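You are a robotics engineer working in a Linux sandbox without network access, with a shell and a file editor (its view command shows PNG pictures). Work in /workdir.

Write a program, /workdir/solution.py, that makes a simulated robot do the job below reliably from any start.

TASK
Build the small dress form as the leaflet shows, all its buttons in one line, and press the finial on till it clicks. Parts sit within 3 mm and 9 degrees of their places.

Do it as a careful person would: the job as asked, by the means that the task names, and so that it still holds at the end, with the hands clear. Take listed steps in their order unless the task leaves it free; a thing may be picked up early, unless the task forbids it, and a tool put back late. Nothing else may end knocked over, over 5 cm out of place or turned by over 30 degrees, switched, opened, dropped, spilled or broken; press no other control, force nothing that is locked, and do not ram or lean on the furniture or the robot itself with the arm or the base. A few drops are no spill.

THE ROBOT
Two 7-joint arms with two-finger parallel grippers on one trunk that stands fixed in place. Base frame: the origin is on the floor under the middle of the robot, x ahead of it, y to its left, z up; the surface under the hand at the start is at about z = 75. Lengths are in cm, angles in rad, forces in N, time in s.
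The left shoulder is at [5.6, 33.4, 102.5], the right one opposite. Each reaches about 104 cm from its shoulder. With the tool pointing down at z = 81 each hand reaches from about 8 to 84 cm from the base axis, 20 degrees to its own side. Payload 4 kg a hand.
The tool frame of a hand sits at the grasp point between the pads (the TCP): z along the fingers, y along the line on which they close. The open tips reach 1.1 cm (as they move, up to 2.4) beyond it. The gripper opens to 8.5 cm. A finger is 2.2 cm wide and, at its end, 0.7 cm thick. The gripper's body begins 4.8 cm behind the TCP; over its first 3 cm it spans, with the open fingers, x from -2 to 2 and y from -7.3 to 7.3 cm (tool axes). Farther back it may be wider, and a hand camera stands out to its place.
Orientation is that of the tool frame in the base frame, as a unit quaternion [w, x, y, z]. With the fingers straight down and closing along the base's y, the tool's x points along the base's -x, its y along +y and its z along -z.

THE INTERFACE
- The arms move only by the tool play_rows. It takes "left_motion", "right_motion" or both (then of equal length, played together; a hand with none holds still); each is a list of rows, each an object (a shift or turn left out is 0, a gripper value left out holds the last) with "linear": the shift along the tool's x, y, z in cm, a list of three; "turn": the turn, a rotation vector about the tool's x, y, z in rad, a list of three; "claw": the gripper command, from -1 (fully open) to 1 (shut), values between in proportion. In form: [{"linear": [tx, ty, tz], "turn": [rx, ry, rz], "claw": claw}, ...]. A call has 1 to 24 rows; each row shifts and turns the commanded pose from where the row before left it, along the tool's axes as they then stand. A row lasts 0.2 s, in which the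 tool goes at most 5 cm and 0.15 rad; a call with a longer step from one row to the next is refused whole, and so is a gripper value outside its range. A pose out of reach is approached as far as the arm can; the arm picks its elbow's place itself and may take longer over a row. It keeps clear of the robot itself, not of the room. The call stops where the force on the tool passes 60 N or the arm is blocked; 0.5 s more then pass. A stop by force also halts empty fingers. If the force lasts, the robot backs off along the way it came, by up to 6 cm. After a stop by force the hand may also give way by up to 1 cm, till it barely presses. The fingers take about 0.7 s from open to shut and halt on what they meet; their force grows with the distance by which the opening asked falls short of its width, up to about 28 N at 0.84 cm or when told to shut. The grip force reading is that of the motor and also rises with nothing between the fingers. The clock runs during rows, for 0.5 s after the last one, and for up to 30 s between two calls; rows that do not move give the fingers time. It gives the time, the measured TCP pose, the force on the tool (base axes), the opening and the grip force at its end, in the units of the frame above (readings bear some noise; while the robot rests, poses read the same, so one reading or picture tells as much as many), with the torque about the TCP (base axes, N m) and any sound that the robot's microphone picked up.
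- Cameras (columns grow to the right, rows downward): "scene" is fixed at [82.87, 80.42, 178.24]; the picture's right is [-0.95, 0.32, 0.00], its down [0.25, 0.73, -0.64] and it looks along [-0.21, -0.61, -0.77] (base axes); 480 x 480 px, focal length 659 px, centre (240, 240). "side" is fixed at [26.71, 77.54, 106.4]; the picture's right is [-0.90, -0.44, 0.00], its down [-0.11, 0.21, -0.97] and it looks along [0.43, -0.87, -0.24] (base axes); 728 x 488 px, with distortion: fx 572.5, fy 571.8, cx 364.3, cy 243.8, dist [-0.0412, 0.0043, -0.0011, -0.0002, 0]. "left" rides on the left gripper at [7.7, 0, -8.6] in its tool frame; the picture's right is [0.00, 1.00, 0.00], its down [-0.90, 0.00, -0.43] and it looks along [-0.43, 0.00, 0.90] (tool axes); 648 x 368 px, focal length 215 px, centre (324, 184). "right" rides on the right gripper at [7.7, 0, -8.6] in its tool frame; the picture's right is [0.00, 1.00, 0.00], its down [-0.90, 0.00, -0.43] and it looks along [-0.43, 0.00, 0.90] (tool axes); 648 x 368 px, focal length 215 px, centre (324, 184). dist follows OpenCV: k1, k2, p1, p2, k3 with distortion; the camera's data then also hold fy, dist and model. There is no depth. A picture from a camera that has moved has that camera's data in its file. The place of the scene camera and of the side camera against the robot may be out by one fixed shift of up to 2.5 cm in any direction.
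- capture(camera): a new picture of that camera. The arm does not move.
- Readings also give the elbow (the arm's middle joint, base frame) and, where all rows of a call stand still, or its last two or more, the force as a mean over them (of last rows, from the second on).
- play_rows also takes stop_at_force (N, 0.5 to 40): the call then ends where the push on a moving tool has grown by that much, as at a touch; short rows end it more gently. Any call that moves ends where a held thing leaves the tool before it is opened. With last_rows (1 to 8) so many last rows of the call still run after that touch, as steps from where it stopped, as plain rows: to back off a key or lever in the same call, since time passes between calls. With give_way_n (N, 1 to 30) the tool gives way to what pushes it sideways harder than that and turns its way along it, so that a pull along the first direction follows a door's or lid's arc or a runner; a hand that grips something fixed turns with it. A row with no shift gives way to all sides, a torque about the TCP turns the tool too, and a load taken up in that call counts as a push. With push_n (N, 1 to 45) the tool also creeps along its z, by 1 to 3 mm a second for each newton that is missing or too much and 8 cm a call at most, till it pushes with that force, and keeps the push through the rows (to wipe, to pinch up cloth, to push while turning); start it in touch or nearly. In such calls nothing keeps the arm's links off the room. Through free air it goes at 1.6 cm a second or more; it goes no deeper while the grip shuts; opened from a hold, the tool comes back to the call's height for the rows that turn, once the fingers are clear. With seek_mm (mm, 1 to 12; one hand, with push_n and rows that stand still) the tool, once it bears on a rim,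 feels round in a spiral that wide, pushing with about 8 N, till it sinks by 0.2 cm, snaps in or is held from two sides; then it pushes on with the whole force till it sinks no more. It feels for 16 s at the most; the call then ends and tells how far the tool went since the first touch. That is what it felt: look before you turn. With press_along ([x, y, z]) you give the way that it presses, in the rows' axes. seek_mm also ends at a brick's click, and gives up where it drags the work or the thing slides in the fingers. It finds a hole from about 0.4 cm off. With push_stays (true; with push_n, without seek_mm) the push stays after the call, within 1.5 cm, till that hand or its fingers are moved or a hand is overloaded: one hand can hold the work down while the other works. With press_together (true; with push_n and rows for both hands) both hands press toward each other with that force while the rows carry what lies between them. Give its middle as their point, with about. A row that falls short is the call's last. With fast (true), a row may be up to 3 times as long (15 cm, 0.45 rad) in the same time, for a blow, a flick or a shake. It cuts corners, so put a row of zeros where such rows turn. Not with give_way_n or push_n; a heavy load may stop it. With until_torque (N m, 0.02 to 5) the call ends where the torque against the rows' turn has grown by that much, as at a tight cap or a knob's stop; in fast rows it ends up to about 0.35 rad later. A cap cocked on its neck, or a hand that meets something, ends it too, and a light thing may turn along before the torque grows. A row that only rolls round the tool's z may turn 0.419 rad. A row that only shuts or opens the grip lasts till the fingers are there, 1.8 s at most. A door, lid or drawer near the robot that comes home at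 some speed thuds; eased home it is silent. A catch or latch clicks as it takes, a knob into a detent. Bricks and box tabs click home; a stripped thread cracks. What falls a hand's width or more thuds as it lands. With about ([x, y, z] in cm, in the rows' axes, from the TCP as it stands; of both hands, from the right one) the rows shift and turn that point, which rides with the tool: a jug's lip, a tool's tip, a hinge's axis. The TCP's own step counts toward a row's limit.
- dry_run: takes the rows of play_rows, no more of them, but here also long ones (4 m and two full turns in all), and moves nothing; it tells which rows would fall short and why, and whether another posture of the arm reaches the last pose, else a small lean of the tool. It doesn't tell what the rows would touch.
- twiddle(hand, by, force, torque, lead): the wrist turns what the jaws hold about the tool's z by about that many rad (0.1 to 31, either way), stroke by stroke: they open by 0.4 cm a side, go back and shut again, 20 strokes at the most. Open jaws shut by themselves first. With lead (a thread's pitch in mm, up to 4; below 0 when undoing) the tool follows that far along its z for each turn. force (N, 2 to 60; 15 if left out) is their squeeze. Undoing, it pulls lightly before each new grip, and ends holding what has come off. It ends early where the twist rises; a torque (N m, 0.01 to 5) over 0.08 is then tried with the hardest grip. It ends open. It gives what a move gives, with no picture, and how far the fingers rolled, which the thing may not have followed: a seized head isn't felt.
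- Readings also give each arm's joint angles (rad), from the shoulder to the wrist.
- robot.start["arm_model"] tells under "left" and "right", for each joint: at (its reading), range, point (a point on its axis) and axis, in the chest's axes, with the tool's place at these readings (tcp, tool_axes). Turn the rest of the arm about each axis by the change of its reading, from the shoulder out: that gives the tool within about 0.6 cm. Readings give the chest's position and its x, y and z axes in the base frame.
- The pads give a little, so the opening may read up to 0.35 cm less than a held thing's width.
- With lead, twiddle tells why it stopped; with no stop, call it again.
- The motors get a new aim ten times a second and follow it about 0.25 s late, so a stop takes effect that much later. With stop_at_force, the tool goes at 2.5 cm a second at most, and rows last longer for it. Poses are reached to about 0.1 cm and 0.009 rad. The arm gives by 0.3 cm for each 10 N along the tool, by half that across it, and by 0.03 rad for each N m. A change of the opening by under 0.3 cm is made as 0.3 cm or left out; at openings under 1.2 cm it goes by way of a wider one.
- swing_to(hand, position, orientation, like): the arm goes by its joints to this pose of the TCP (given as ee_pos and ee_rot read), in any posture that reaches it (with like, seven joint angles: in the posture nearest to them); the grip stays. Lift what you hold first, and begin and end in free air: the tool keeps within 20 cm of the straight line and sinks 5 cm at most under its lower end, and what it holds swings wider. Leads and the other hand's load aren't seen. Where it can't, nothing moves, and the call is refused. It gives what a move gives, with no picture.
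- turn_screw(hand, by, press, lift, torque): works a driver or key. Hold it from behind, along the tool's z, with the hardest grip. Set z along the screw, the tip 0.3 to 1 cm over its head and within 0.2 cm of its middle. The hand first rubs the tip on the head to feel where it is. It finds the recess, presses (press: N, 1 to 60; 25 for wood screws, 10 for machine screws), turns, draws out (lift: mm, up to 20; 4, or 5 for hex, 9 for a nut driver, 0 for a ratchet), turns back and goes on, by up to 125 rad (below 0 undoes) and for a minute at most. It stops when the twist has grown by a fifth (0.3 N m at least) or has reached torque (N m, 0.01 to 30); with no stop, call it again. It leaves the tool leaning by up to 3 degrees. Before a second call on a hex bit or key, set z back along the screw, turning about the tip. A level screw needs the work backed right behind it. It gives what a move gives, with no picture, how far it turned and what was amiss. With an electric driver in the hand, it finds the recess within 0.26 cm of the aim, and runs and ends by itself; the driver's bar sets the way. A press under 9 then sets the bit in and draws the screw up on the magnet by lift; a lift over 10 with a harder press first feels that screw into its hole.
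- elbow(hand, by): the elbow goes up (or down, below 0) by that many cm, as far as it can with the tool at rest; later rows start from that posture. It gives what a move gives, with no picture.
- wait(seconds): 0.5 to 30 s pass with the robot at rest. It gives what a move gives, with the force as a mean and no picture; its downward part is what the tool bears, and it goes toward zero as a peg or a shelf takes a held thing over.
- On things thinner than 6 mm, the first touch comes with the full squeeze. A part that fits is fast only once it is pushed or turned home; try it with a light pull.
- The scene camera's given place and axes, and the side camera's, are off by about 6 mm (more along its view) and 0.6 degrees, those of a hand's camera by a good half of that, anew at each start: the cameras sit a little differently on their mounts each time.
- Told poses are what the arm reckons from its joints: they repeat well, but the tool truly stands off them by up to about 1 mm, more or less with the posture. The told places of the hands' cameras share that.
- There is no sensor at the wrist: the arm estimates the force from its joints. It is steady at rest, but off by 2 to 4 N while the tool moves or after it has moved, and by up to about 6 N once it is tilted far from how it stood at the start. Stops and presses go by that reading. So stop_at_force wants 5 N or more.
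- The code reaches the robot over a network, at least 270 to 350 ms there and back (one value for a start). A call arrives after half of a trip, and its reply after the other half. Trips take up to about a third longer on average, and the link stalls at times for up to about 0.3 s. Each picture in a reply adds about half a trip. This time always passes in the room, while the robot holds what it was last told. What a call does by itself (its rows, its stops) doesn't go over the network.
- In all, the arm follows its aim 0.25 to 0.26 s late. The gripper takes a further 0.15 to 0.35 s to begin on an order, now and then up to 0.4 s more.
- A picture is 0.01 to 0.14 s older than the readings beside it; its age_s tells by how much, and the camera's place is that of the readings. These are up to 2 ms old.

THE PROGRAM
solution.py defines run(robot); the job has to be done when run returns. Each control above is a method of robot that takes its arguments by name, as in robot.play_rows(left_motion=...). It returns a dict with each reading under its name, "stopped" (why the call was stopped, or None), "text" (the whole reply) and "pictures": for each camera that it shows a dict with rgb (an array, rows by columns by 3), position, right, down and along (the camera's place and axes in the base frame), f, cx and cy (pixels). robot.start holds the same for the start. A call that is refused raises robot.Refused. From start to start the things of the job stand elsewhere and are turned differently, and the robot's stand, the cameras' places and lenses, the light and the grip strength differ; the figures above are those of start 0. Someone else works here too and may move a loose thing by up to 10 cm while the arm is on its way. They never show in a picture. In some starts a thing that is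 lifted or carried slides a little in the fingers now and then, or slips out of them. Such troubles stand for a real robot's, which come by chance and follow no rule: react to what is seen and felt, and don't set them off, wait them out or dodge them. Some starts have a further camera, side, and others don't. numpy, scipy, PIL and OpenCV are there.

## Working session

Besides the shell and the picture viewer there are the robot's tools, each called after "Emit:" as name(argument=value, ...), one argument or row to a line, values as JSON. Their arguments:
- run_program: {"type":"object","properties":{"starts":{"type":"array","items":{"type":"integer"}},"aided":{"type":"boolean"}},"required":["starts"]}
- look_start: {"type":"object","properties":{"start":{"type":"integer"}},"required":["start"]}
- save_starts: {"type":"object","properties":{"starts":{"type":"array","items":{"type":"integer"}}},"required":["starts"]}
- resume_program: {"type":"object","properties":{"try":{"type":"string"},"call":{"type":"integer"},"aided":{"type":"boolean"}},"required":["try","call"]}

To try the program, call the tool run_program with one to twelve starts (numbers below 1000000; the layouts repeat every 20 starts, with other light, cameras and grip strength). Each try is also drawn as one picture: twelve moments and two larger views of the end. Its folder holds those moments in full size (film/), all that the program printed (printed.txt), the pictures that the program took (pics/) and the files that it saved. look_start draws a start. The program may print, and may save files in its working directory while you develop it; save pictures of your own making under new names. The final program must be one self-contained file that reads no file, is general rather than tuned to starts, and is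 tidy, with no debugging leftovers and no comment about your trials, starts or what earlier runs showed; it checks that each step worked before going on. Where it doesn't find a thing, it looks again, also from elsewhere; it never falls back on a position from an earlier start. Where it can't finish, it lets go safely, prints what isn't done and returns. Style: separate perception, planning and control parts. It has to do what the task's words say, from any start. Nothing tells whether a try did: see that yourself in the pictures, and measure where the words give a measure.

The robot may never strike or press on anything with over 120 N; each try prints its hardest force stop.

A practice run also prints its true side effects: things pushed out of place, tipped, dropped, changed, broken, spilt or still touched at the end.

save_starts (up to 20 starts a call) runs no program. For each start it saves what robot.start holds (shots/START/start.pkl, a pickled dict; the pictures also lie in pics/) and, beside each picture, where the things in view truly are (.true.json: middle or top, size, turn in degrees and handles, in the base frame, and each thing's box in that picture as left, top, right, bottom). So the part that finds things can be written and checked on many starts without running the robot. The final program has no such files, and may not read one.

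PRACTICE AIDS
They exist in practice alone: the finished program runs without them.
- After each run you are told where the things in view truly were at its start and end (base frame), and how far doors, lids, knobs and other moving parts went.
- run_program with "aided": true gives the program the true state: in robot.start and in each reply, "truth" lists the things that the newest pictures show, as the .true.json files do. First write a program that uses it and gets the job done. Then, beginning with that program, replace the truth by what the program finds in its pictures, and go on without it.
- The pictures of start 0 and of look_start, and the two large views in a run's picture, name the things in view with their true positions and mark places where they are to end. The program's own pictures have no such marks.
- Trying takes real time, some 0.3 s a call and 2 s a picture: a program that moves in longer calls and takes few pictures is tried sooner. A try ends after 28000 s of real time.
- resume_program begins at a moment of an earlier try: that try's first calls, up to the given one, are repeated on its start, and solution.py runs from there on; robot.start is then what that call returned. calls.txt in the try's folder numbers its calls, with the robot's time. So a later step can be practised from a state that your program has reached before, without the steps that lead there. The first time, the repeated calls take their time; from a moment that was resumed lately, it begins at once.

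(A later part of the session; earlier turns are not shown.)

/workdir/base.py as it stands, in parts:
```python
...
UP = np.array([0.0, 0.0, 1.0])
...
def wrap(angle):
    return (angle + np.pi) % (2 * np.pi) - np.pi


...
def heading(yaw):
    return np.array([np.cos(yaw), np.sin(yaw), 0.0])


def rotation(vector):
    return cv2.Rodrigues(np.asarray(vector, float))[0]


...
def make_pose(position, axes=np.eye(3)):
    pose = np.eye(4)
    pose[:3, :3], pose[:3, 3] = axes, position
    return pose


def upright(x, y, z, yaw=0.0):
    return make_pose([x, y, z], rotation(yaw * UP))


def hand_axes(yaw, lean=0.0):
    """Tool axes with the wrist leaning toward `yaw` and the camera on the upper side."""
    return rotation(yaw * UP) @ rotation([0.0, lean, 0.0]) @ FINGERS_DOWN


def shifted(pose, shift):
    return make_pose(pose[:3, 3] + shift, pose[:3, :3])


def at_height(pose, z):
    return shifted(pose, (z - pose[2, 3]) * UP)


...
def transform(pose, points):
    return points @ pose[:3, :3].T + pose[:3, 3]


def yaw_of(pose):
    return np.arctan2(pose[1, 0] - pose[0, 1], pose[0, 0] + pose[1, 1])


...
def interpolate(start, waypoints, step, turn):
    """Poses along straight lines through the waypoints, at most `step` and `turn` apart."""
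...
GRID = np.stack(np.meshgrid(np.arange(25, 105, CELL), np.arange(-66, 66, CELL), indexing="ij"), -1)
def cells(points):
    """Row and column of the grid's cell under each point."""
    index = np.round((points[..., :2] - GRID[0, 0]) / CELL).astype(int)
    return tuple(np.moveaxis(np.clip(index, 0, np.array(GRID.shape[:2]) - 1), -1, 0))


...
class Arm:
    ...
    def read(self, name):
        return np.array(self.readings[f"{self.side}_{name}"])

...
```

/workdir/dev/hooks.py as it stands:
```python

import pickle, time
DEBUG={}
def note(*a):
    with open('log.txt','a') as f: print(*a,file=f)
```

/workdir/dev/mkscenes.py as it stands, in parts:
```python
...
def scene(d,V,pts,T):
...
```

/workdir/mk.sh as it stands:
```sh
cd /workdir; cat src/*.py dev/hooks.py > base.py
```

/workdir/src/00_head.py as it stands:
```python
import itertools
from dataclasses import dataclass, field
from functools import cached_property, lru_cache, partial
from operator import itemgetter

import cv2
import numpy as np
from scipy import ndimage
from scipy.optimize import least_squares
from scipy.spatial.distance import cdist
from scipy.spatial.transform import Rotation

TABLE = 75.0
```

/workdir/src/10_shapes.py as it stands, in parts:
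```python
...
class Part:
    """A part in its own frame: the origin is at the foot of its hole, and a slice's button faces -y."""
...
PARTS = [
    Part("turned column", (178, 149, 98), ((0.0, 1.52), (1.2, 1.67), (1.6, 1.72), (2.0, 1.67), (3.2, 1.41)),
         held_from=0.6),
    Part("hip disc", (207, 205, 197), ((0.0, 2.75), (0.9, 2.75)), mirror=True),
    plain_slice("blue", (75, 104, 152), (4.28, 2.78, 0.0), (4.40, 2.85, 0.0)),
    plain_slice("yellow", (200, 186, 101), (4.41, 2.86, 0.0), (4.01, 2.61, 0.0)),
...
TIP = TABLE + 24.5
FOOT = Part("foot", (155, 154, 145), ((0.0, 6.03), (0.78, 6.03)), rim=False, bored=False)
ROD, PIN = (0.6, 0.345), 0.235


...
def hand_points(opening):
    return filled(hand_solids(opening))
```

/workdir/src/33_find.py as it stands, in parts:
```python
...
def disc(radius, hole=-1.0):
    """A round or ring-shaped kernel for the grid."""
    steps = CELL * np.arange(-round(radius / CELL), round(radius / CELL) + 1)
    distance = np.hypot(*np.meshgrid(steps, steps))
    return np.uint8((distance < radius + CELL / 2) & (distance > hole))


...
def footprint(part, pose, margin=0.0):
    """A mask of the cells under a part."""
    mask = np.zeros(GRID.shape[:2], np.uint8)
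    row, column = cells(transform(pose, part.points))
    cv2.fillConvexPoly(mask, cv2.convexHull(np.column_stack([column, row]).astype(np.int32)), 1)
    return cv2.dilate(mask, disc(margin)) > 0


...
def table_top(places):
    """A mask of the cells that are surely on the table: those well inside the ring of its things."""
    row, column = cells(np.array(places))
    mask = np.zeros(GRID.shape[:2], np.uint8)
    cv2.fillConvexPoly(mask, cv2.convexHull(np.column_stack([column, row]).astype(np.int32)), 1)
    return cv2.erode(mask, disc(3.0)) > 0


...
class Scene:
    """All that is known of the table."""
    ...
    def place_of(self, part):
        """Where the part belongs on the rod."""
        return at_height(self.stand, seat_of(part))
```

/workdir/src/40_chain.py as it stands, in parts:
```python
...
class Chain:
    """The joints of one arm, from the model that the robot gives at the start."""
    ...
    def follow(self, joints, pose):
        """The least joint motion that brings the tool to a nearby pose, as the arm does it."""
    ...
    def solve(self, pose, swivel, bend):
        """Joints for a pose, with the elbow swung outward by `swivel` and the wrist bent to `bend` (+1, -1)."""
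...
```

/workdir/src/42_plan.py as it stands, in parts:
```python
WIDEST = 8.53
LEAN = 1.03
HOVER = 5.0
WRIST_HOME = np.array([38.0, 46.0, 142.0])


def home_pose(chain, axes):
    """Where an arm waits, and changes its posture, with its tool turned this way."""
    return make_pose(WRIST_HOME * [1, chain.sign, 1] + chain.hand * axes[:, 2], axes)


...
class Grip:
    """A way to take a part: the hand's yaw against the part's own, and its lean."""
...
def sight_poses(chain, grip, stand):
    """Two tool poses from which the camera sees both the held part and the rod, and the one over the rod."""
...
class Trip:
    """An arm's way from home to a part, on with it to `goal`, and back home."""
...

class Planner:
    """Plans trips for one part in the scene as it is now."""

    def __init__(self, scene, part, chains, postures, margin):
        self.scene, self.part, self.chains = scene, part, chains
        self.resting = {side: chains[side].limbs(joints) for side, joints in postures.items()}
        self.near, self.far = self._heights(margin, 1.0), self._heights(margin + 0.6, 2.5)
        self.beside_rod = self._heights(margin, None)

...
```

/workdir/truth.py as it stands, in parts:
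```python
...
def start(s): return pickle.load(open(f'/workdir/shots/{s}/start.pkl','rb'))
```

View /workdir/v.png

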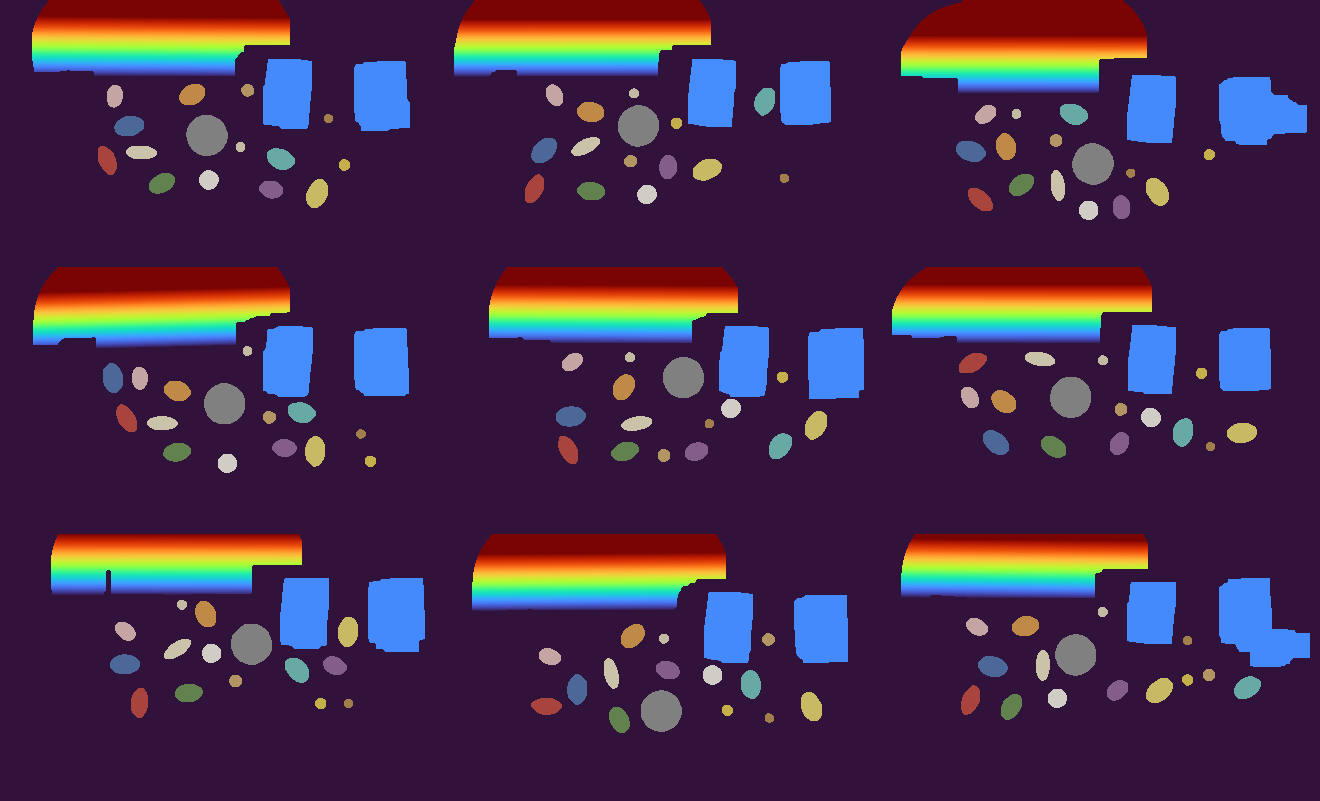

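```bash
cd /workdir && python - <<'E'
s=open('src/42_plan.py').read()
i=s.index('class Planner:')
s=s[:i]+'''class Space:
    """The room over the table in which a hand may work on one part."""

    def __init__(self, scene, part, margin):
        self.scene, self.part = scene, part
        self.beside_rod = self._surroundings(margin)
        self.near = np.maximum(self.beside_rod, self._form(margin + 0.3))
        self.far = np.maximum(self._surroundings(margin + 0.6), self._form(margin + 1.5))

    @staticmethod
    def _heights(things, margin):
        tops = [(transform(pose, part.points)[:, 2].max() + margin) * footprint(part, pose, margin) for part, pose in things]
        return np.max(tops, axis=0) if tops else 0.0

    def _surroundings(self, margin):
        """How high the hand must stay over each cell to clear the clutter and the other loose parts."""
        clutter = cv2.dilate(np.where(self.scene.clutter > TABLE, self.scene.clutter + margin, 0.0), disc(margin))
        others = [(part, pose) for part, pose in self.scene.lying.items() if part is not self.part]
        return np.maximum(clutter, self._heights(others, margin))

    def _form(self, margin):
        """How high the hand must stay over each cell to clear the stand and what is on it."""
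        foot = at_height(self.scene.stand, TABLE)
        built = [(part, self.scene.place_of(part)) for part in self.scene.built]
        return self._heights([(FOOT, foot), (HUB, foot), (BARE_ROD, foot)] + built, margin)

    def admits(self, pose, points, heights=None):
        placed = transform(pose, points)
        return np.all(placed[:, 2] > (self.near if heights is None else heights)[cells(placed)])

    def admits_grip(self, grip, pose):
        tool = grip.tool(pose)
        return self.admits(tool, hand_points(grip.opening)) and self.admits(shifted(tool, HOVER * UP), grip.loaded)

    def ways(self, start, goal, points, turn=0.0):
        """Up to three free ways, as lists of waypoints, on which the hand turns about the vertical."""
        a, b = start[:3, 3], goal[:3, 3]
        low = min(a[2], b[2])
        detours = [[np.array(via)] for via in itertools.product(range(36, 77, 10), range(-40, 41, 10), (low, low + 6, 106))]
        detours.sort(key=lambda vias: np.linalg.norm(np.diff([a, *vias, b], axis=0), axis=1).sum())
        hops = [[end + max(z - end[2], 0) * UP for end in (a, b)] for z in (low + 4, low + 10, 104)]
        exits = [[end + 10 * heading(yaw) + 4 * UP] for yaw in np.pi * np.array([1.0, 0.5, 1.5]) for end in (a, b)]
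        found = []
        for vias in [[]] + detours[:10] + hops[:2] + exits + detours[10:70] + hops[2:]:
            stops = np.array([a, *vias, b])
            shares = np.r_[0, np.cumsum(np.linalg.norm(np.diff(stops, axis=0), axis=1) + 1e-3)]
            shares /= shares[-1]
            marks = np.union1d(shares, np.linspace(0, 1, int(abs(turn) / 2) + 2))[1:]
            waypoints = [make_pose([np.interp(mark, shares, stop) for stop in stops.T],
                                   rotation(mark * turn * UP) @ start[:3, :3]) for mark in marks]
            if all(self.admits(pose, points, self.near if cdist([pose[:3, 3]], [a, b]).min() < 7 else self.far)
                   for pose in interpolate(start, waypoints, 1.5, 0.12)):
                found.append(waypoints)
                if len(found) == 3:
                    break
        return found


class Planner:
    """Plans trips for one part in the scene as it is now."""

    def __init__(self, scene, part, chains, postures, margin):
        self.scene, self.part, self.chains = scene, part, chains
        self.pose = scene.lying[part]
        self.space = Space(scene, part, margin)
        self.resting = {side: chains[side].limbs(joints) for side, joints in postures.items()}

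    def _follow(self, side, joints, start, waypoints):
        """The arm's joints after it has gone through the waypoints, or None if it can't."""
        chain, other = self.chains[side], self.resting["right" if side == "left" else "left"]
        for pose in interpolate(start, waypoints, 5.0, 0.2):
            joints = chain.follow(joints, pose)
            if joints is None or abs(joints[5]) < 0.25:
                return None
            limbs = chain.limbs(joints)
            if cdist(limbs, other).min() < 19 or np.any(limbs[:6, 2] - 6 < self.space.far[cells(limbs[:6])]):
                return None
        return joints

    def _take(self, side, joints, start, ways, then=()):
        """The first of the ways that the arm can follow, with its joints after that and the moves `then`."""
        for way in ways if joints is not None else ():
            end = self._follow(side, joints, start, [*way, *then])
            if end is not None:
                return way, end
        return None, None

    def _trip(self, side, grip, pose, goal, turn, work):
        """Plan the way to the part at `pose`, the carry to the moves `work`, and the way home from them."""
        chain, tool, empty = self.chains[side], grip.tool(pose), hand_points(grip.opening)
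        hover = shifted(tool, HOVER * UP)
        postures = [chain.solve(tool, swivel, bend)
                    for swivel, bend in itertools.product((0.7, 0.35, 1.0), (-1, 1) if grip.lean == LEAN else (1,))]
        postures = [self._take(side, joints, tool, [[hover]])[1] for joints in postures]
        postures = [joints for joints in postures if joints is not None]
        if not postures or not all(chain.reaches(stop) for stop in work):
            return None
        carries = self.space.ways(hover, work[0], grip.loaded, turn)
        entries, exits = (carries and self.space.ways(end, home_pose(chain, end[:3, :3]), empty) for end in (hover, work[-1]))
        for joints in postures if entries and exits else ():
            carry, done = self._take(side, joints, hover, carries, work[1:])
            outward = self._take(side, done, work[-1], exits)[0]
            inward, posture = self._take(side, joints if outward else None, hover, entries)
            if inward:
                return Trip(side, grip, goal, posture, inward[::-1] + [hover], carry, outward)
        return None

    @cached_property
    def stances(self):
        """The arms and grips with which a leaning hand can run the part down the rod, the easiest first."""
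        stand, found = self.scene.stand, []
        yaws = (0.0, np.pi) if self.part.keyed else np.linspace(0, 2 * np.pi, 12, endpoint=False)
        for (side, chain), yaw in itertools.product(self.chains.items(), yaws):
            grip = Grip(self.part, yaw, LEAN)
            seated = grip.tool(self.scene.place_of(self.part))
            reach = chain.stretch(seated)
            strain = abs(reach - 50) + 8 * abs(wrap(yaw_of(stand) + yaw - 2.6 * chain.sign)) + 6 * abs(np.sin(yaw))
            if reach < 69 and self.space.admits(seated, hand_points(grip.opening), self.space.beside_rod):
                found.append((strain, side, grip))
        return [stance[1:] for stance in sorted(found, key=itemgetter(0))[:4]]

    def threading(self, pose, stances):
        """A trip that takes the part, lying at this pose, to its place on the rod. None if there is none."""
        stand, place = self.scene.stand, self.scene.place_of(self.part)
        turns = [wrap(yaw_of(stand) - yaw_of(pose))] if self.part.keyed else TURNS
        for turn, (side, grip) in itertools.product(turns, stances):
            lying = upright(*pose[:3, 3], yaw_of(stand) - turn)
            if abs(turn) < 1.2 and self.space.admits_grip(grip, lying):
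                aside, behind, over = sight_poses(self.chains[side], grip, stand)
                work = [aside, behind, over, grip.tool(place), over, shifted(behind, 4.0 * UP)]
                trip = self._trip(side, grip, lying, place, turn, work)
                if trip:
                    return trip
        return None

    @cached_property
    def upright_grips(self):
        """Grips from above that fit in beside the part's neighbours, as (side, grip), the surest first."""
        options = []
        for (side, chain), step, lean in itertools.product(self.chains.items(), range(24), (0.0, 0.25, -0.25, 0.5, 0.75)):
            grip = Grip(self.part, step * np.pi / 12, lean)
            reach = chain.stretch(shifted(grip.tool(self.pose), HOVER * UP))
            awry = self.part.keyed * (0 if step % 12 == 0 else 1.5 if step % 6 == 0 else 2 + abs(np.sin(2 * grip.yaw)))
            aside = abs(wrap(yaw_of(self.pose) + grip.yaw - 2.8 * chain.sign))
            if reach < 72 and grip.width < WIDEST - 0.9:
                options.append((awry + 2 * abs(lean) + max(reach - 60, 0) / 8 + 0.1 * aside, side, grip))
        free = (option[1:] for option in sorted(options, key=itemgetter(0)) if self.space.admits_grip(option[2], self.pose))
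        return list(itertools.islice(free, 8))

    def _free_spots(self, cost):
        """Spots with room for the part, in the order of their cost."""
        free = self.scene.table & (cv2.dilate(self.space.near, disc(self.part.radius + 0.6)) == 0)
        spots = GRID[::5, ::5][free[::5, ::5]]
        return spots[np.argsort(np.linalg.norm(spots - self.pose[:2, 3], axis=1) + cost(spots))]

    def _stages(self, side, grip):
        """Poses on the table from which the leaning hand can take the part, the handiest first."""
        stand, offered = self.scene.stand, []
        for turn in TURNS:
            for spot in self._free_spots(lambda spots: 0.7 * np.linalg.norm(spots - stand[:2, 3], axis=1)):
                stage = upright(*spot, TABLE, yaw_of(stand) - turn)
                if (all(np.linalg.norm(spot - other) > 5 or turn != angle for other, angle in offered)
                        and 33 < self.chains[side].stretch(grip.tool(stage)) < 68 and self.space.admits_grip(grip, stage)):
                    offered.append((spot, turn))
                    yield stage

    def _shift(self, stage, keep_yaw):
        """A trip that takes the part from above and sets it down at the stage."""
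        least = wrap(yaw_of(stage) - yaw_of(self.pose))
        turns = (least, least - np.copysign(2 * np.pi, least)) if keep_yaw else (0.0, 1.0, -1.0)
        for (side, grip), turn in itertools.product(self.upright_grips, turns):
            goal = upright(*stage[:3, 3], yaw_of(self.pose) + turn)
            down, over = grip.tool(goal), shifted(grip.tool(goal), HOVER * UP)
            if abs(turn) < 4.2 and self.space.admits_grip(grip, goal):
                trip = self._trip(side, grip, self.pose, goal, turn, [over, down, over])
                if trip:
                    return trip
        return None

    def staging(self):
        """A trip that sets the part down where, and as, it can be taken to the rod. None if there is none."""
        for stance in self.stances if self.upright_grips else ():
            for stage in itertools.islice(self._stages(*stance), 10):
                trip = self.threading(stage, [stance]) and self._shift(stage, self.part.keyed)
                if trip:
                    return trip
        return None

    def shelvings(self):
        """Trips that set the part down somewhere else, well away from the rod."""
        offered = [self.pose[:2, 3]]
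        for spot in self._free_spots(lambda spots: 0.0) if self.upright_grips else ():
            if np.linalg.norm(spot - self.scene.stand[:2, 3]) > 17 and cdist([spot], offered).min() > 7:
                offered.append(spot)
                trip = self._shift(upright(*spot, TABLE), False)
                if trip:
                    yield trip


def plan_part(scene, part, chains, postures):
    """The next trip for a part: straight to the rod if that can be, else to a better spot on the table."""
    for margin in MARGINS:
        planner = Planner(scene, part, chains, postures, margin)
        trip = planner.threading(planner.pose, planner.stances) or planner.staging()
        if trip:
            return trip
    return None


def plan_trip(scene, part, chains, postures):
    """The next trip of the job. Parts that the growing form would shut in are moved aside first."""
    grown = replace(scene, built=scene.built + [part])
    for other, pose in scene.lying.items():
        if (other is not part and np.linalg.norm((pose - scene.stand)[:2, 3]) < 17
                and not Planner(grown, other, chains, postures, MARGINS[0]).upright_grips):
            for margin in MARGINS:
                for trip in itertools.islice(Planner(scene, other, chains, postures, margin).shelvings(), 3):
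                    if plan_part(replace(scene, lying={**scene.lying, other: trip.goal}), part, chains, postures):
                        return trip
    return plan_part(scene, part, chains, postures)
'''
s=s.replace("HOVER = 5.0\n","HOVER = 5.0\nMARGINS = (0.7, 0.4, 0.15)\nTURNS = (0.0, 0.5, -0.5, 1.0, -1.0)\n")
open('src/42_plan.py','w').write(s)
s=open('src/40_chain.py').read()
s+='''
    def stretch(self, pose):
        """How far the wrist is from the shoulder."""
        return np.linalg.norm(pose[:3, 3] - self.hand * pose[:3, 2] - self.shoulder)

    def reaches(self, pose):
        return any(self.solve(pose, swivel, bend) is not None for bend in (1, -1) for swivel in (0.7, 0.2, 1.1))
'''
open('src/40_chain.py','w').write(s)
s=open('src/10_shapes.py').read()
s=s.replace("ROD, PIN = (0.6, 0.345), 0.235\n",'''HUB = Part("hub", FOOT.colour, ((0.0, 4.0), (2.0, 4.0)))
BARE_ROD = Part("rod", FOOT.colour, ((0.0, 0.7), (TIP - TABLE, 0.7)))
ROD, PIN = (0.6, 0.345), 0.235
''')
open('src/10_shapes.py','w').write(s)
E
sed -i 's/import dataclass, field/import dataclass, field, replace/' src/00_head.py; sed -i 's/cv2.erode(mask, disc(3.0))/cv2.erode(mask, disc(1.0))/' src/33_find.py; sh mk.sh
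cat > dev/evalplan.py <<'E'
import sys; sys.path.insert(0,'/workdir')
from dev.data import *; from truth import *
SC=pickle.load(open('/workdir/scenes.pkl','rb')); BY={p.name:p for p in PARTS}
def scene_of(s):
    d=SC[s]; return Scene(d['stand'],d['clutter'].astype(float),table_top(d['places']),{BY[n]:p for n,p in d['lying'].items()})
if __name__=='__main__':
  for s in list(SC)[int(sys.argv[1])::2]:
    S=start(s%20); C={k:Chain(S,k) for k in('left','right')}; sc=scene_of(s)
    Q={k:C[k].solve(home_pose(C[k],hand_axes(3.*C[k].sign)),.7,1) for k in C}; out=[]; worst=0
    for p in PARTS:
        o=''
        for k in range(6):
            if p not in sc.lying: break
            t0=time.time(); tr=plan_trip(sc,p,C,Q); worst=max(worst,time.time()-t0)
            if tr is None: o+='FAIL'; break
            Q[tr.side]=C[tr.side].solve(tr.outward[-1],.7,np.sign(tr.posture[5]))
            if Q[tr.side] is None: Q[tr.side]=tr.posture
            if tr.goal[2,3]>76: o+=tr.side[0].upper()+'%d'%(np.degrees(yaw_of(sc.stand)+tr.grip.yaw)%360)+('+' if tr.posture[5]>0 else ''); break
            q=tr.grip.part; o+=('<%s>'%q.name[:6] if q is not p else '')+tr.side[0]+('(%.2f)'%tr.grip.lean if tr.grip.lean else '')+('*' if q.keyed and abs(np.sin(tr.grip.yaw))>.1 else ''); sc.lying[q]=tr.goal
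        sc.lying.pop(p,None); sc.built.append(p); out.append(o)
    print(s,'%.1fs'%worst,' '.join(out),flush=True)
E
cat > ep.sh <<'E'
export OMP_NUM_THREADS=1 OPENBLAS_NUM_THREADS=1; (python dev/evalplan.py 0 > /tmp/a.txt 2>&1 & python dev/evalplan.py 1 > /tmp/b.txt 2>&1; wait); cat /tmp/a.txt /tmp/b.txt
E
time sh ep.sh
```

```text
40 8.0s l(0.50)L117 R176 lR267 rR267 lR267 l(0.25)R267 R267 L87 rR267 lR267 lR267 R176 L117 r(0.25)L117
42 1.3s L92+ R183 lR183 L183+ lR183 l(0.25)R183+ L183 R183+ lR183+ R183+ R183 R183+ L183+ R183
44 6.5s R190 rL160 FAIL FAIL FAIL FAIL FAIL FAIL FAIL FAIL FAIL R190 rL160 L160
46 1.0s R181 l(0.25)L150+ L91 FAIL R271 l(0.25)R271 r(-0.25)R271+ r(0.75)R271 r(0.25)R271 lR271 l(0.25)R271 R210+ L150 L150
48 1.8s R208+ R208+ lL89 l(0.50)L89 lL89 l(0.25)R269 rL89 l(0.25)<should>l(0.50)l(0.25)*L89 rL89 lR269 lR269 r(0.50)R208+ L149+ R208+
13 0.8s L167 R167 <neck p>r(0.25)lR167+ L167+ rR167 lR167 r(0.25)R167 lR167+ FAIL lR167+ lR167 L167 rR167 r(0.25)R167
35 1.1s rR180 R180 lR180 rR180 lR180 l*R180 r*R180 l(-0.25)R180 R180 lR180 lR180+ r(0.25)R180 L180+ L150
39 1.2s L97 R216+ lL97 R277 lL97 l(0.25)L97 l(0.50)*L97 l(0.50)L97 rL97 L97 lL97 L126 R247 R187
41 1.6s R214+ R185 <neck p>l(0.25)lR185 rR185 lR185 l(0.50)R185 rR185 lR185 r(-0.25)*<neck r>rR185 lR185 lR185 R185 R185 L185
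43 3.8s R166 L166 lR166+ rR166 L166 lR166 rR166 lR166 r(0.75)*R166 lR166+ lR166+ r(0.50)L196 L166+ R166
45 3.1s rL109 R199 lL80+ rR260 L80+ l*R260 rR260 lR260 rR260 lR260 l(0.25)*R260 r(0.50)L199 rL199 L109
47 1.4s r(0.25)L202 R172 lR172+ rR172+ lR172 lR172+ r(0.25)R172 l(0.50)R172+ rR172 lR172+ lR172+ L82 L202 L172
49 1.7s l(0.50)R176 rR176 lL86+ rR266+ rR266 lR266 rR266 lR266 rR266 lR266 l(0.75)*R266 L115 r(-0.25)R176 R176
31 1.0s L205 R205 lR175 rR175 R175 lR175 lR175 rR175 rR175 lR175+ lR175 R205+ R205 L175
37 2.6s L163 lL163 l(0.25)L104 l(0.75)*L104 lL104 l(0.25)L104 L104 lL104 rL104 lL104 L104 R194 rL163 L163
real	2m21.315s
user	3m47.799s
sys	0m0.704s
```

```bash
cd /workdir && ls -la . src dev && cat mk.sh ep.sh && wc -l src/*.py
```

```text
.:
total 22984
drwxr-xr-x  8 agent agent    4096 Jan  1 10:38 .
drwxr-xr-x 22 root  root     4096 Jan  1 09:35 ..
-rw-r--r--  1 agent agent   57500 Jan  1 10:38 base.py
-rw-r--r--  1 agent agent  428907 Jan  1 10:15 cloud.pkl
drwxr-xr-x  2 agent agent    4096 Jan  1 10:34 dev
-rw-r--r--  1 agent agent     172 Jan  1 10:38 ep.sh
-rw-r--r--  1 agent agent 4052289 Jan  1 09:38 m_scene0.png
-rw-r--r--  1 agent agent 3867374 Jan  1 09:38 m_scene1.png
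-rw-r--r--  1 agent agent 4812053 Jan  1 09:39 m_side.png
-rw-r--r--  1 agent agent      49 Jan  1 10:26 mk.sh
-rw-r--r--  1 agent agent     750 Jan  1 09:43 mont.py
-rw-r--r--  1 agent agent    8430 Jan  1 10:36 mounts.pkl
drwxr-xr-x  2 agent agent    4096 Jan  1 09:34 pics
drwxr-xr-x 29 agent agent    4096 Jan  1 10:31 runs
-rw-r--r--  1 agent agent 7098733 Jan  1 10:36 scenes.pkl
drwxr-xr-x 22 agent agent    4096 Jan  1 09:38 shots
-rw-r--r--  1 agent agent   56266 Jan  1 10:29 solution.py
drwxr-xr-x  2 agent agent    4096 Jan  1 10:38 src
drwxr-xr-x  3 agent agent    4096 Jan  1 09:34 start0
-rw-r--r--  1 agent agent     902 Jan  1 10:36 t.py
-rw-r--r--  1 agent agent     413 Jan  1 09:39 truth.py
-rw-r--r--  1 agent agent   60925 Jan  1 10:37 v.png
-rw-r--r--  1 agent agent 1745738 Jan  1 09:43 v2.png
-rw-r--r--  1 agent agent 1265419 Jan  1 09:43 v3.png

dev:
total 68
drwxr-xr-x 2 agent agent 4096 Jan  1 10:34 .
drwxr-xr-x 8 agent agent 4096 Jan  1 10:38 ..
-rw-r--r-- 1 agent agent 1501 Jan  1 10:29 collect.py
-rw-r--r-- 1 agent agent  780 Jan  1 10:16 data.py
-rw-r--r-- 1 agent agent  902 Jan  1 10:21 evalfind.py
-rw-r--r-- 1 agent agent 1388 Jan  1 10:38 evalplan.py
-rw-r--r-- 1 agent agent  178 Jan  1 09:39 geo.py
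-rw-r--r-- 1 agent agent   96 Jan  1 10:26 hooks.py
-rw-r--r-- 1 agent agent 1619 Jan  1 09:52 kin.py
-rw-r--r-- 1 agent agent 1540 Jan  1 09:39 lib0.py
-rw-r--r-- 1 agent agent 2928 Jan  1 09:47 lib1.py
-rw-r--r-- 1 agent agent 1629 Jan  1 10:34 mkscenes.py
-rw-r--r-- 1 agent agent  644 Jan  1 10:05 prep.py
-rw-r--r-- 1 agent agent 2586 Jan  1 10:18 proto_arm.py
-rw-r--r-- 1 agent agent 5456 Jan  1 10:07 shapefit.py
-rw-r--r-- 1 agent agent 3034 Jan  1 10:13 standfit.py

src:
total 92
drwxr-xr-x 2 agent agent  4096 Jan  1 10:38 .
drwxr-xr-x 8 agent agent  4096 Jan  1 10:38 ..
-rw-r--r-- 1 agent agent   355 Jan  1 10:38 00_head.py
-rw-r--r-- 1 agent agent  5233 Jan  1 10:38 10_shapes.py
-rw-r--r-- 1 agent agent  2867 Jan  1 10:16 20_geometry.py
-rw-r--r-- 1 agent agent  5444 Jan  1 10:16 30_camera.py
-rw-r--r-- 1 agent agent  4244 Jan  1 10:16 32_fit.py
-rw-r--r-- 1 agent agent 13131 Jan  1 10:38 33_find.py
-rw-r--r-- 1 agent agent  4619 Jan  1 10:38 40_chain.py
-rw-r--r-- 1 agent agent 15007 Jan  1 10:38 42_plan.py
-rw-r--r-- 1 agent agent  4823 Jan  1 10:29 50_arm.py
-rw-r--r-- 1 agent agent  1681 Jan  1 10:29 60_job.py
cd /workdir; cat src/*.py dev/hooks.py > base.py
export OMP_NUM_THREADS=1 OPENBLAS_NUM_THREADS=1; (python dev/evalplan.py 0 > /tmp/a.txt 2>&1 & python dev/evalplan.py 1 > /tmp/b.txt 2>&1; wait); cat /tmp/a.txt /tmp/b.txt
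   13 src/00_head.py
  123 src/10_shapes.py
   97 src/20_geometry.py
  116 src/30_camera.py
   84 src/32_fit.py
  266 src/33_find.py
   85 src/40_chain.py
  294 src/42_plan.py
   98 src/50_arm.py
   38 src/60_job.py
 1214 total
```

```bash
cd /workdir && cat src/00_head.py src/10_shapes.py src/20_geometry.py src/30_camera.py
```

```text
import itertools
from dataclasses import dataclass, field, replace
from functools import cached_property, lru_cache, partial
from operator import itemgetter

import cv2
import numpy as np
from scipy import ndimage
from scipy.optimize import least_squares
from scipy.spatial.distance import cdist
from scipy.spatial.transform import Rotation

TABLE = 75.0


# ======================================================================================
# What the parts, the stand and the hand look like.
# ======================================================================================

def oval(z, length, width=None, offset=0.0):
    """A level ring of points with these half axes, its middle `offset` along y."""
    angles = np.linspace(0, 2 * np.pi, 48, endpoint=False)
    return np.column_stack([length * np.cos(angles), offset + (width or length) * np.sin(angles),
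                            np.full(len(angles), z)])


def oblong(z, length, width):
    return np.array([[length, width, z], [-length, width, z], [-length, -width, z], [length, -width, z]])


@dataclass(frozen=True, eq=False)
class Part:
    """A part in its own frame: the origin is at the foot of its hole, and a slice's button faces -y."""

    name: str
    colour: tuple
    sections: tuple
    keyed: bool = False
    dark_button: bool = False
    mirror: bool = False
    rim: bool = True
    bored: bool = True
    held_from: float = 0.2

    @cached_property
    def rings(self):
        return [oval(*section) for section in self.sections]

    @cached_property
    def points(self):
        return np.vstack(self.rings)

    @property
    def height(self):
        return self.sections[-1][0]

    @property
    def radius(self):
        return np.abs(self.points[:, :2]).max()


def plain_slice(name, colour, bottom, top):
    return Part(name + " slice", colour, ((0.0, *bottom), (1.6, *top)), keyed=True)


# The leaflet's order, from the foot up.
PARTS = [
    Part("turned column", (178, 149, 98), ((0.0, 1.52), (1.2, 1.67), (1.6, 1.72), (2.0, 1.67), (3.2, 1.41)),
         held_from=0.6),
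    Part("hip disc", (207, 205, 197), ((0.0, 2.75), (0.9, 2.75)), mirror=True),
    plain_slice("blue", (75, 104, 152), (4.28, 2.78, 0.0), (4.40, 2.85, 0.0)),
    plain_slice("yellow", (200, 186, 101), (4.41, 2.86, 0.0), (4.01, 2.61, 0.0)),
    plain_slice("green", (97, 130, 78), (4.03, 2.62, 0.0), (3.28, 2.23, 0.0)),
    plain_slice("pink", (197, 164, 164), (3.29, 2.24, 0.0), (2.97, 2.08, 0.0)),
    plain_slice("purple", (133, 93, 139), (2.95, 2.06, 0.0), (3.49, 2.49, -0.3)),
    plain_slice("orange", (191, 137, 71), (3.46, 2.46, -0.3), (3.97, 2.83, -0.6)),
    plain_slice("teal", (103, 169, 165), (3.99, 2.85, -0.6), (4.20, 2.38, -0.2)),
    plain_slice("red", (169, 67, 61), (4.20, 2.40, -0.2), (4.50, 1.87, 0.0)),
    Part("shoulder slice", (202, 195, 170), ((0.0, 4.52, 1.91), (0.92, 4.52, 1.83), (2.1, 1.61, 1.31)),
         keyed=True, dark_button=True, rim=False),
    Part("neck piece", (194, 186, 163), ((0.0, 1.31), (1.4, 1.17))),
    Part("neck ring", (197, 175, 74), ((0.0, 1.53), (0.9, 1.53)), mirror=True),
    Part("finial", (163, 126, 77), ((0.0, 1.14), (1.75, 1.22), (2.3, 0.84), (2.7, 0.28)),
         rim=False, bored=False, held_from=0.5),
]
FINIAL = PARTS[-1]
SLOT, BORE = (0.617, 0.367), 0.7

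# The stand's frame is at the tip of its rod, with x along the rod's wide side.
TIP = TABLE + 24.5
FOOT = Part("foot", (155, 154, 145), ((0.0, 6.03), (0.78, 6.03)), rim=False, bored=False)
HUB = Part("hub", FOOT.colour, ((0.0, 4.0), (2.0, 4.0)))
BARE_ROD = Part("rod", FOOT.colour, ((0.0, 0.7), (TIP - TABLE, 0.7)))
ROD, PIN = (0.6, 0.345), 0.235


def seat_of(part):
    """The height at which the part's underside belongs."""
    return TABLE + 2.0 + sum(below.height for below in PARTS[:PARTS.index(part)])


def fingertip(opening):
    """How far the fingertips reach beyond the tool's point at this opening."""
    return np.sqrt(5.715 ** 2 - (opening / 2 - 0.49) ** 2) - 3.22


def finger_solids(opening):
    """The fingers and the palm as convex clouds of corner points, in the tool's frame."""
    half, tip = opening / 2, fingertip(opening)
    knuckle = max(6.4, half + 3.1)
    pad = [(half, tip), (half + 0.75, tip), (half + 1.5, tip - 3.8), (half, tip - 3.8)]
    links = [(half, tip - 3.8), (half + 1.6, tip - 3.3), (half + 3.1, tip - 4.6), (knuckle, -6.0),
             (knuckle, -9.0), (0.5, -9.0), (0.5, -7.0)]
    palm = [(0.0, -4.8), (3.0, -4.8), (3.8, -8.0), (0.0, -8.0)]
    return [np.array([(x, side * y, z) for y, z in profile for x in (-depth, depth)])
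            for profile, depth in ((pad, 1.1), (links, 2.0), (palm, 2.0)) for side in (-1, 1)]


def hand_solids(opening):
    """The whole hand up to the wrist: fingers, body, cameras and the box on its back."""
    boxes = [((3.0, 9.7), (-2.3, 2.3), (-12.0, -7.0)), ((3.0, 7.5), (-4.7, 4.7), (-19.0, -13.0)),
             ((-6.0, -3.0), (-2.5, 2.5), (-11.5, -7.5))]
    body = np.vstack([oval(-7.5, 4.2)[::6], oval(-36.0, 5.0)[::6]])
    return finger_solids(opening) + [np.array(list(itertools.product(*box))) for box in boxes] + [body]


def filled(solids):
    """Points about a centimetre apart on the edges of convex solids and across them."""
    points = np.vstack([np.linspace(a, b, int(np.linalg.norm(b - a)) + 2)
                        for solid in solids for a, b in itertools.combinations(solid, 2)])
    return points[np.unique(np.round(points / [0.7, 0.7, 0.9]), axis=0, return_index=True)[1]]


@lru_cache(maxsize=None)
def hand_points(opening):
    return filled(hand_solids(opening))


# ======================================================================================
# Geometry. A pose is a 4 x 4 matrix; lengths are in cm and angles in rad.
# ======================================================================================

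UP = np.array([0.0, 0.0, 1.0])
FINGERS_DOWN = np.diag([-1.0, 1.0, -1.0])


def wrap(angle):
    return (angle + np.pi) % (2 * np.pi) - np.pi


def unit(vectors):
    return vectors / np.maximum(np.linalg.norm(vectors, axis=-1, keepdims=True), 1e-12)


def heading(yaw):
    return np.array([np.cos(yaw), np.sin(yaw), 0.0])


def rotation(vector):
    return cv2.Rodrigues(np.asarray(vector, float))[0]


def rotation_vector(matrix):
    return Rotation.from_matrix(matrix).as_rotvec()


def make_pose(position, axes=np.eye(3)):
    pose = np.eye(4)
    pose[:3, :3], pose[:3, 3] = axes, position
    return pose


def upright(x, y, z, yaw=0.0):
    return make_pose([x, y, z], rotation(yaw * UP))


def hand_axes(yaw, lean=0.0):
    """Tool axes with the wrist leaning toward `yaw` and the camera on the upper side."""
    return rotation(yaw * UP) @ rotation([0.0, lean, 0.0]) @ FINGERS_DOWN


def shifted(pose, shift):
    return make_pose(pose[:3, 3] + shift, pose[:3, :3])


def at_height(pose, z):
    return shifted(pose, (z - pose[2, 3]) * UP)


def nudged(pose, step):
    """The pose moved by a shift (first three values) and a turn (last three) in its own axes."""
    return pose @ make_pose(step[:3], rotation(step[3:]))


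def transform(pose, points):
    return points @ pose[:3, :3].T + pose[:3, 3]


def yaw_of(pose):
    return np.arctan2(pose[1, 0] - pose[0, 1], pose[0, 0] + pose[1, 1])


def tilt_of(pose):
    return np.arccos(np.clip(pose[2, 2], -1.0, 1.0))


def gap_between(a, b):
    """Distance and angle between two poses."""
    return (np.linalg.norm(a[:3, 3] - b[:3, 3]),
            np.linalg.norm(rotation_vector(a[:3, :3].T @ b[:3, :3])))


def interpolate(start, waypoints, step, turn):
    """Poses along straight lines through the waypoints, at most `step` and `turn` apart."""
    poses = []
    for goal in waypoints:
        shift = goal[:3, 3] - start[:3, 3]
        spin = rotation_vector(start[:3, :3].T @ goal[:3, :3])
        count = int(np.ceil(max(np.linalg.norm(shift) / step, np.linalg.norm(spin) / turn, 1)))
        poses += [make_pose(start[:3, 3] + share * shift, start[:3, :3] @ rotation(share * spin))
                  for share in np.arange(1, count + 1) / count]
        start = goal
    return poses


CELL = 0.3
GRID = np.stack(np.meshgrid(np.arange(25, 105, CELL), np.arange(-66, 66, CELL), indexing="ij"), -1)


def cells(points):
    """Row and column of the grid's cell under each point."""
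    index = np.round((points[..., :2] - GRID[0, 0]) / CELL).astype(int)
    return tuple(np.moveaxis(np.clip(index, 0, np.array(GRID.shape[:2]) - 1), -1, 0))


# ======================================================================================
# Perception: cameras, finding the parts, and fitting their outlines.
# ======================================================================================

class View:
    """A picture from a hand's camera. `mount` corrects the camera's told place."""

    def __init__(self, picture, tool, opening, mount=np.eye(4)):
        self.rgb = np.ascontiguousarray(picture["rgb"])
        self.smooth = cv2.GaussianBlur(self.rgb.astype(np.float32), (0, 0), 0.6)
        axes = np.column_stack([picture["right"], picture["down"], picture["along"]])
        self.told = make_pose(picture["position"], Rotation.from_matrix(axes).as_matrix())
        self.focal = picture["f"]
        self.centre = np.array([picture["cx"], picture["cy"]]) - 0.5
        self.tool, self.opening, self.mount = tool, opening, mount

    @property
    def pose(self):
        return self.told @ self.mount

    def project(self, points):
        pose = self.pose
        local = (points - pose[:3, 3]) @ pose[:3, :3]
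        return self.centre + self.focal * local[..., :2] / np.maximum(local[..., 2:], 0.5)

    def rays(self, pixels):
        flat = (np.asarray(pixels, float) - self.centre) / self.focal
        return unit(np.concatenate([flat, np.ones_like(flat[..., :1])], -1) @ self.pose[:3, :3].T)

    def cover(self, solids, margin=2):
        """A mask of the pixels that these convex clouds of points cover."""
        mask = np.zeros(self.rgb.shape[:2], np.uint8)
        for solid in solids:
            hull = cv2.convexHull(np.round(self.project(solid)).astype(np.int32))
            cv2.fillConvexPoly(mask, hull, 1)
        return cv2.dilate(mask, np.ones((2 * margin + 1,) * 2, np.uint8)) > 0

    @cached_property
    def fingers(self):
        return self.cover([transform(self.tool, solid) for solid in finger_solids(self.opening)], 4)

    def sample(self, image, pixels):
        """The image's values at pixels that are given as a two-dimensional array of places."""
        return cv2.remap(image, pixels.astype(np.float32), None, cv2.INTER_LINEAR,
                         borderMode=cv2.BORDER_REPLICATE)

    def shows(self, pixels, hidden):
        """Which of the pixels lie in the picture and outside the mask `hidden`."""
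        column, row = np.moveaxis(np.round(pixels).astype(int), -1, 0)
        rows, columns = hidden.shape
        inside = (column > 1) & (column < columns - 2) & (row > 1) & (row < rows - 2)
        return inside & ~hidden[np.clip(row, 0, rows - 1), np.clip(column, 0, columns - 1)]

    def on_level(self, pixels, z):
        """Where the pixels' rays meet the level plane at height z."""
        rays, eye = self.rays(pixels), self.pose[:3, 3]
        return eye + rays * (z - eye[2]) / np.minimum(rays[..., 2:], -1e-3)


def match_features(views):
    """For each pair of views: the two views and the pixels at which they show the same features."""
    sift = cv2.SIFT_create(2500, contrastThreshold=0.015)
    features = []
    for view in views:
        grey = cv2.resize(cv2.cvtColor(view.rgb, cv2.COLOR_RGB2GRAY), None, fx=2, fy=2,
                          interpolation=cv2.INTER_CUBIC)
        points, descriptors = sift.detectAndCompute(grey, None)
        if len(points) > 2:
            features.append((view, (np.array([point.pt for point in points]) - 0.75) / 2, descriptors))
    pairs = []
    for (first, here, these), (second, there, those) in itertools.combinations(features, 2):
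        nearest = cv2.BFMatcher().knnMatch(these, those, k=2)
        good = np.array([(a.queryIdx, a.trainIdx) for a, b in nearest if a.distance < 0.75 * b.distance], int)
        if len(good):
            pairs.append((first, here[good[:, 0]], second, there[good[:, 1]]))
    return pairs


def ray_misses(first, here, second, there):
    """How far, in pixels, the two rays of each match pass by each other."""
    a, b = first.rays(here), second.rays(there)
    base = unit(second.pose[:3, 3] - first.pose[:3, 3])
    lever = np.hypot(*(np.linalg.norm(np.cross(base, ray), axis=1) for ray in (a, b)))
    return first.focal * (np.cross(a, b) @ base) / lever


def calibrate(views, pairs):
    """Find the camera's true place on its mount, and correct the views by it."""

    def misses(step):
        for view in views:
            view.mount = nudged(np.eye(4), step)
        return np.concatenate([ray_misses(*pair) for pair in pairs])

    step, spread = np.zeros(6), np.array([0.35, 0.35, 0.35, 0.006, 0.006, 0.006])
    for gate, scale in ((10.0, 2.0), (3.0, 0.6), (1.2, 0.3)):
        close = np.abs(misses(step)) < gate
        step = least_squares(lambda s: np.r_[misses(s)[close], 0.3 * s / spread], step, loss="cauchy",
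                             f_scale=scale, x_scale=spread).x
    misses(step)
    return views[0].mount


def triangulate(pairs):
    """The places of the matched features."""
    points = []
    for first, here, second, there in pairs:
        a, b = first.rays(here), second.rays(there)
        normal = np.cross(a, b)
        sine = np.linalg.norm(normal, axis=1)
        depth = np.sum(np.cross(second.pose[:3, 3] - first.pose[:3, 3], b) * normal, 1) / np.maximum(sine, 0.01) ** 2
        sound = (np.abs(ray_misses(first, here, second, there)) < 1.0) & (sine > 0.15) & (depth > 8)
        points.append((first.pose[:3, 3] + depth[:, None] * a)[sound])
    return np.vstack(points)
```

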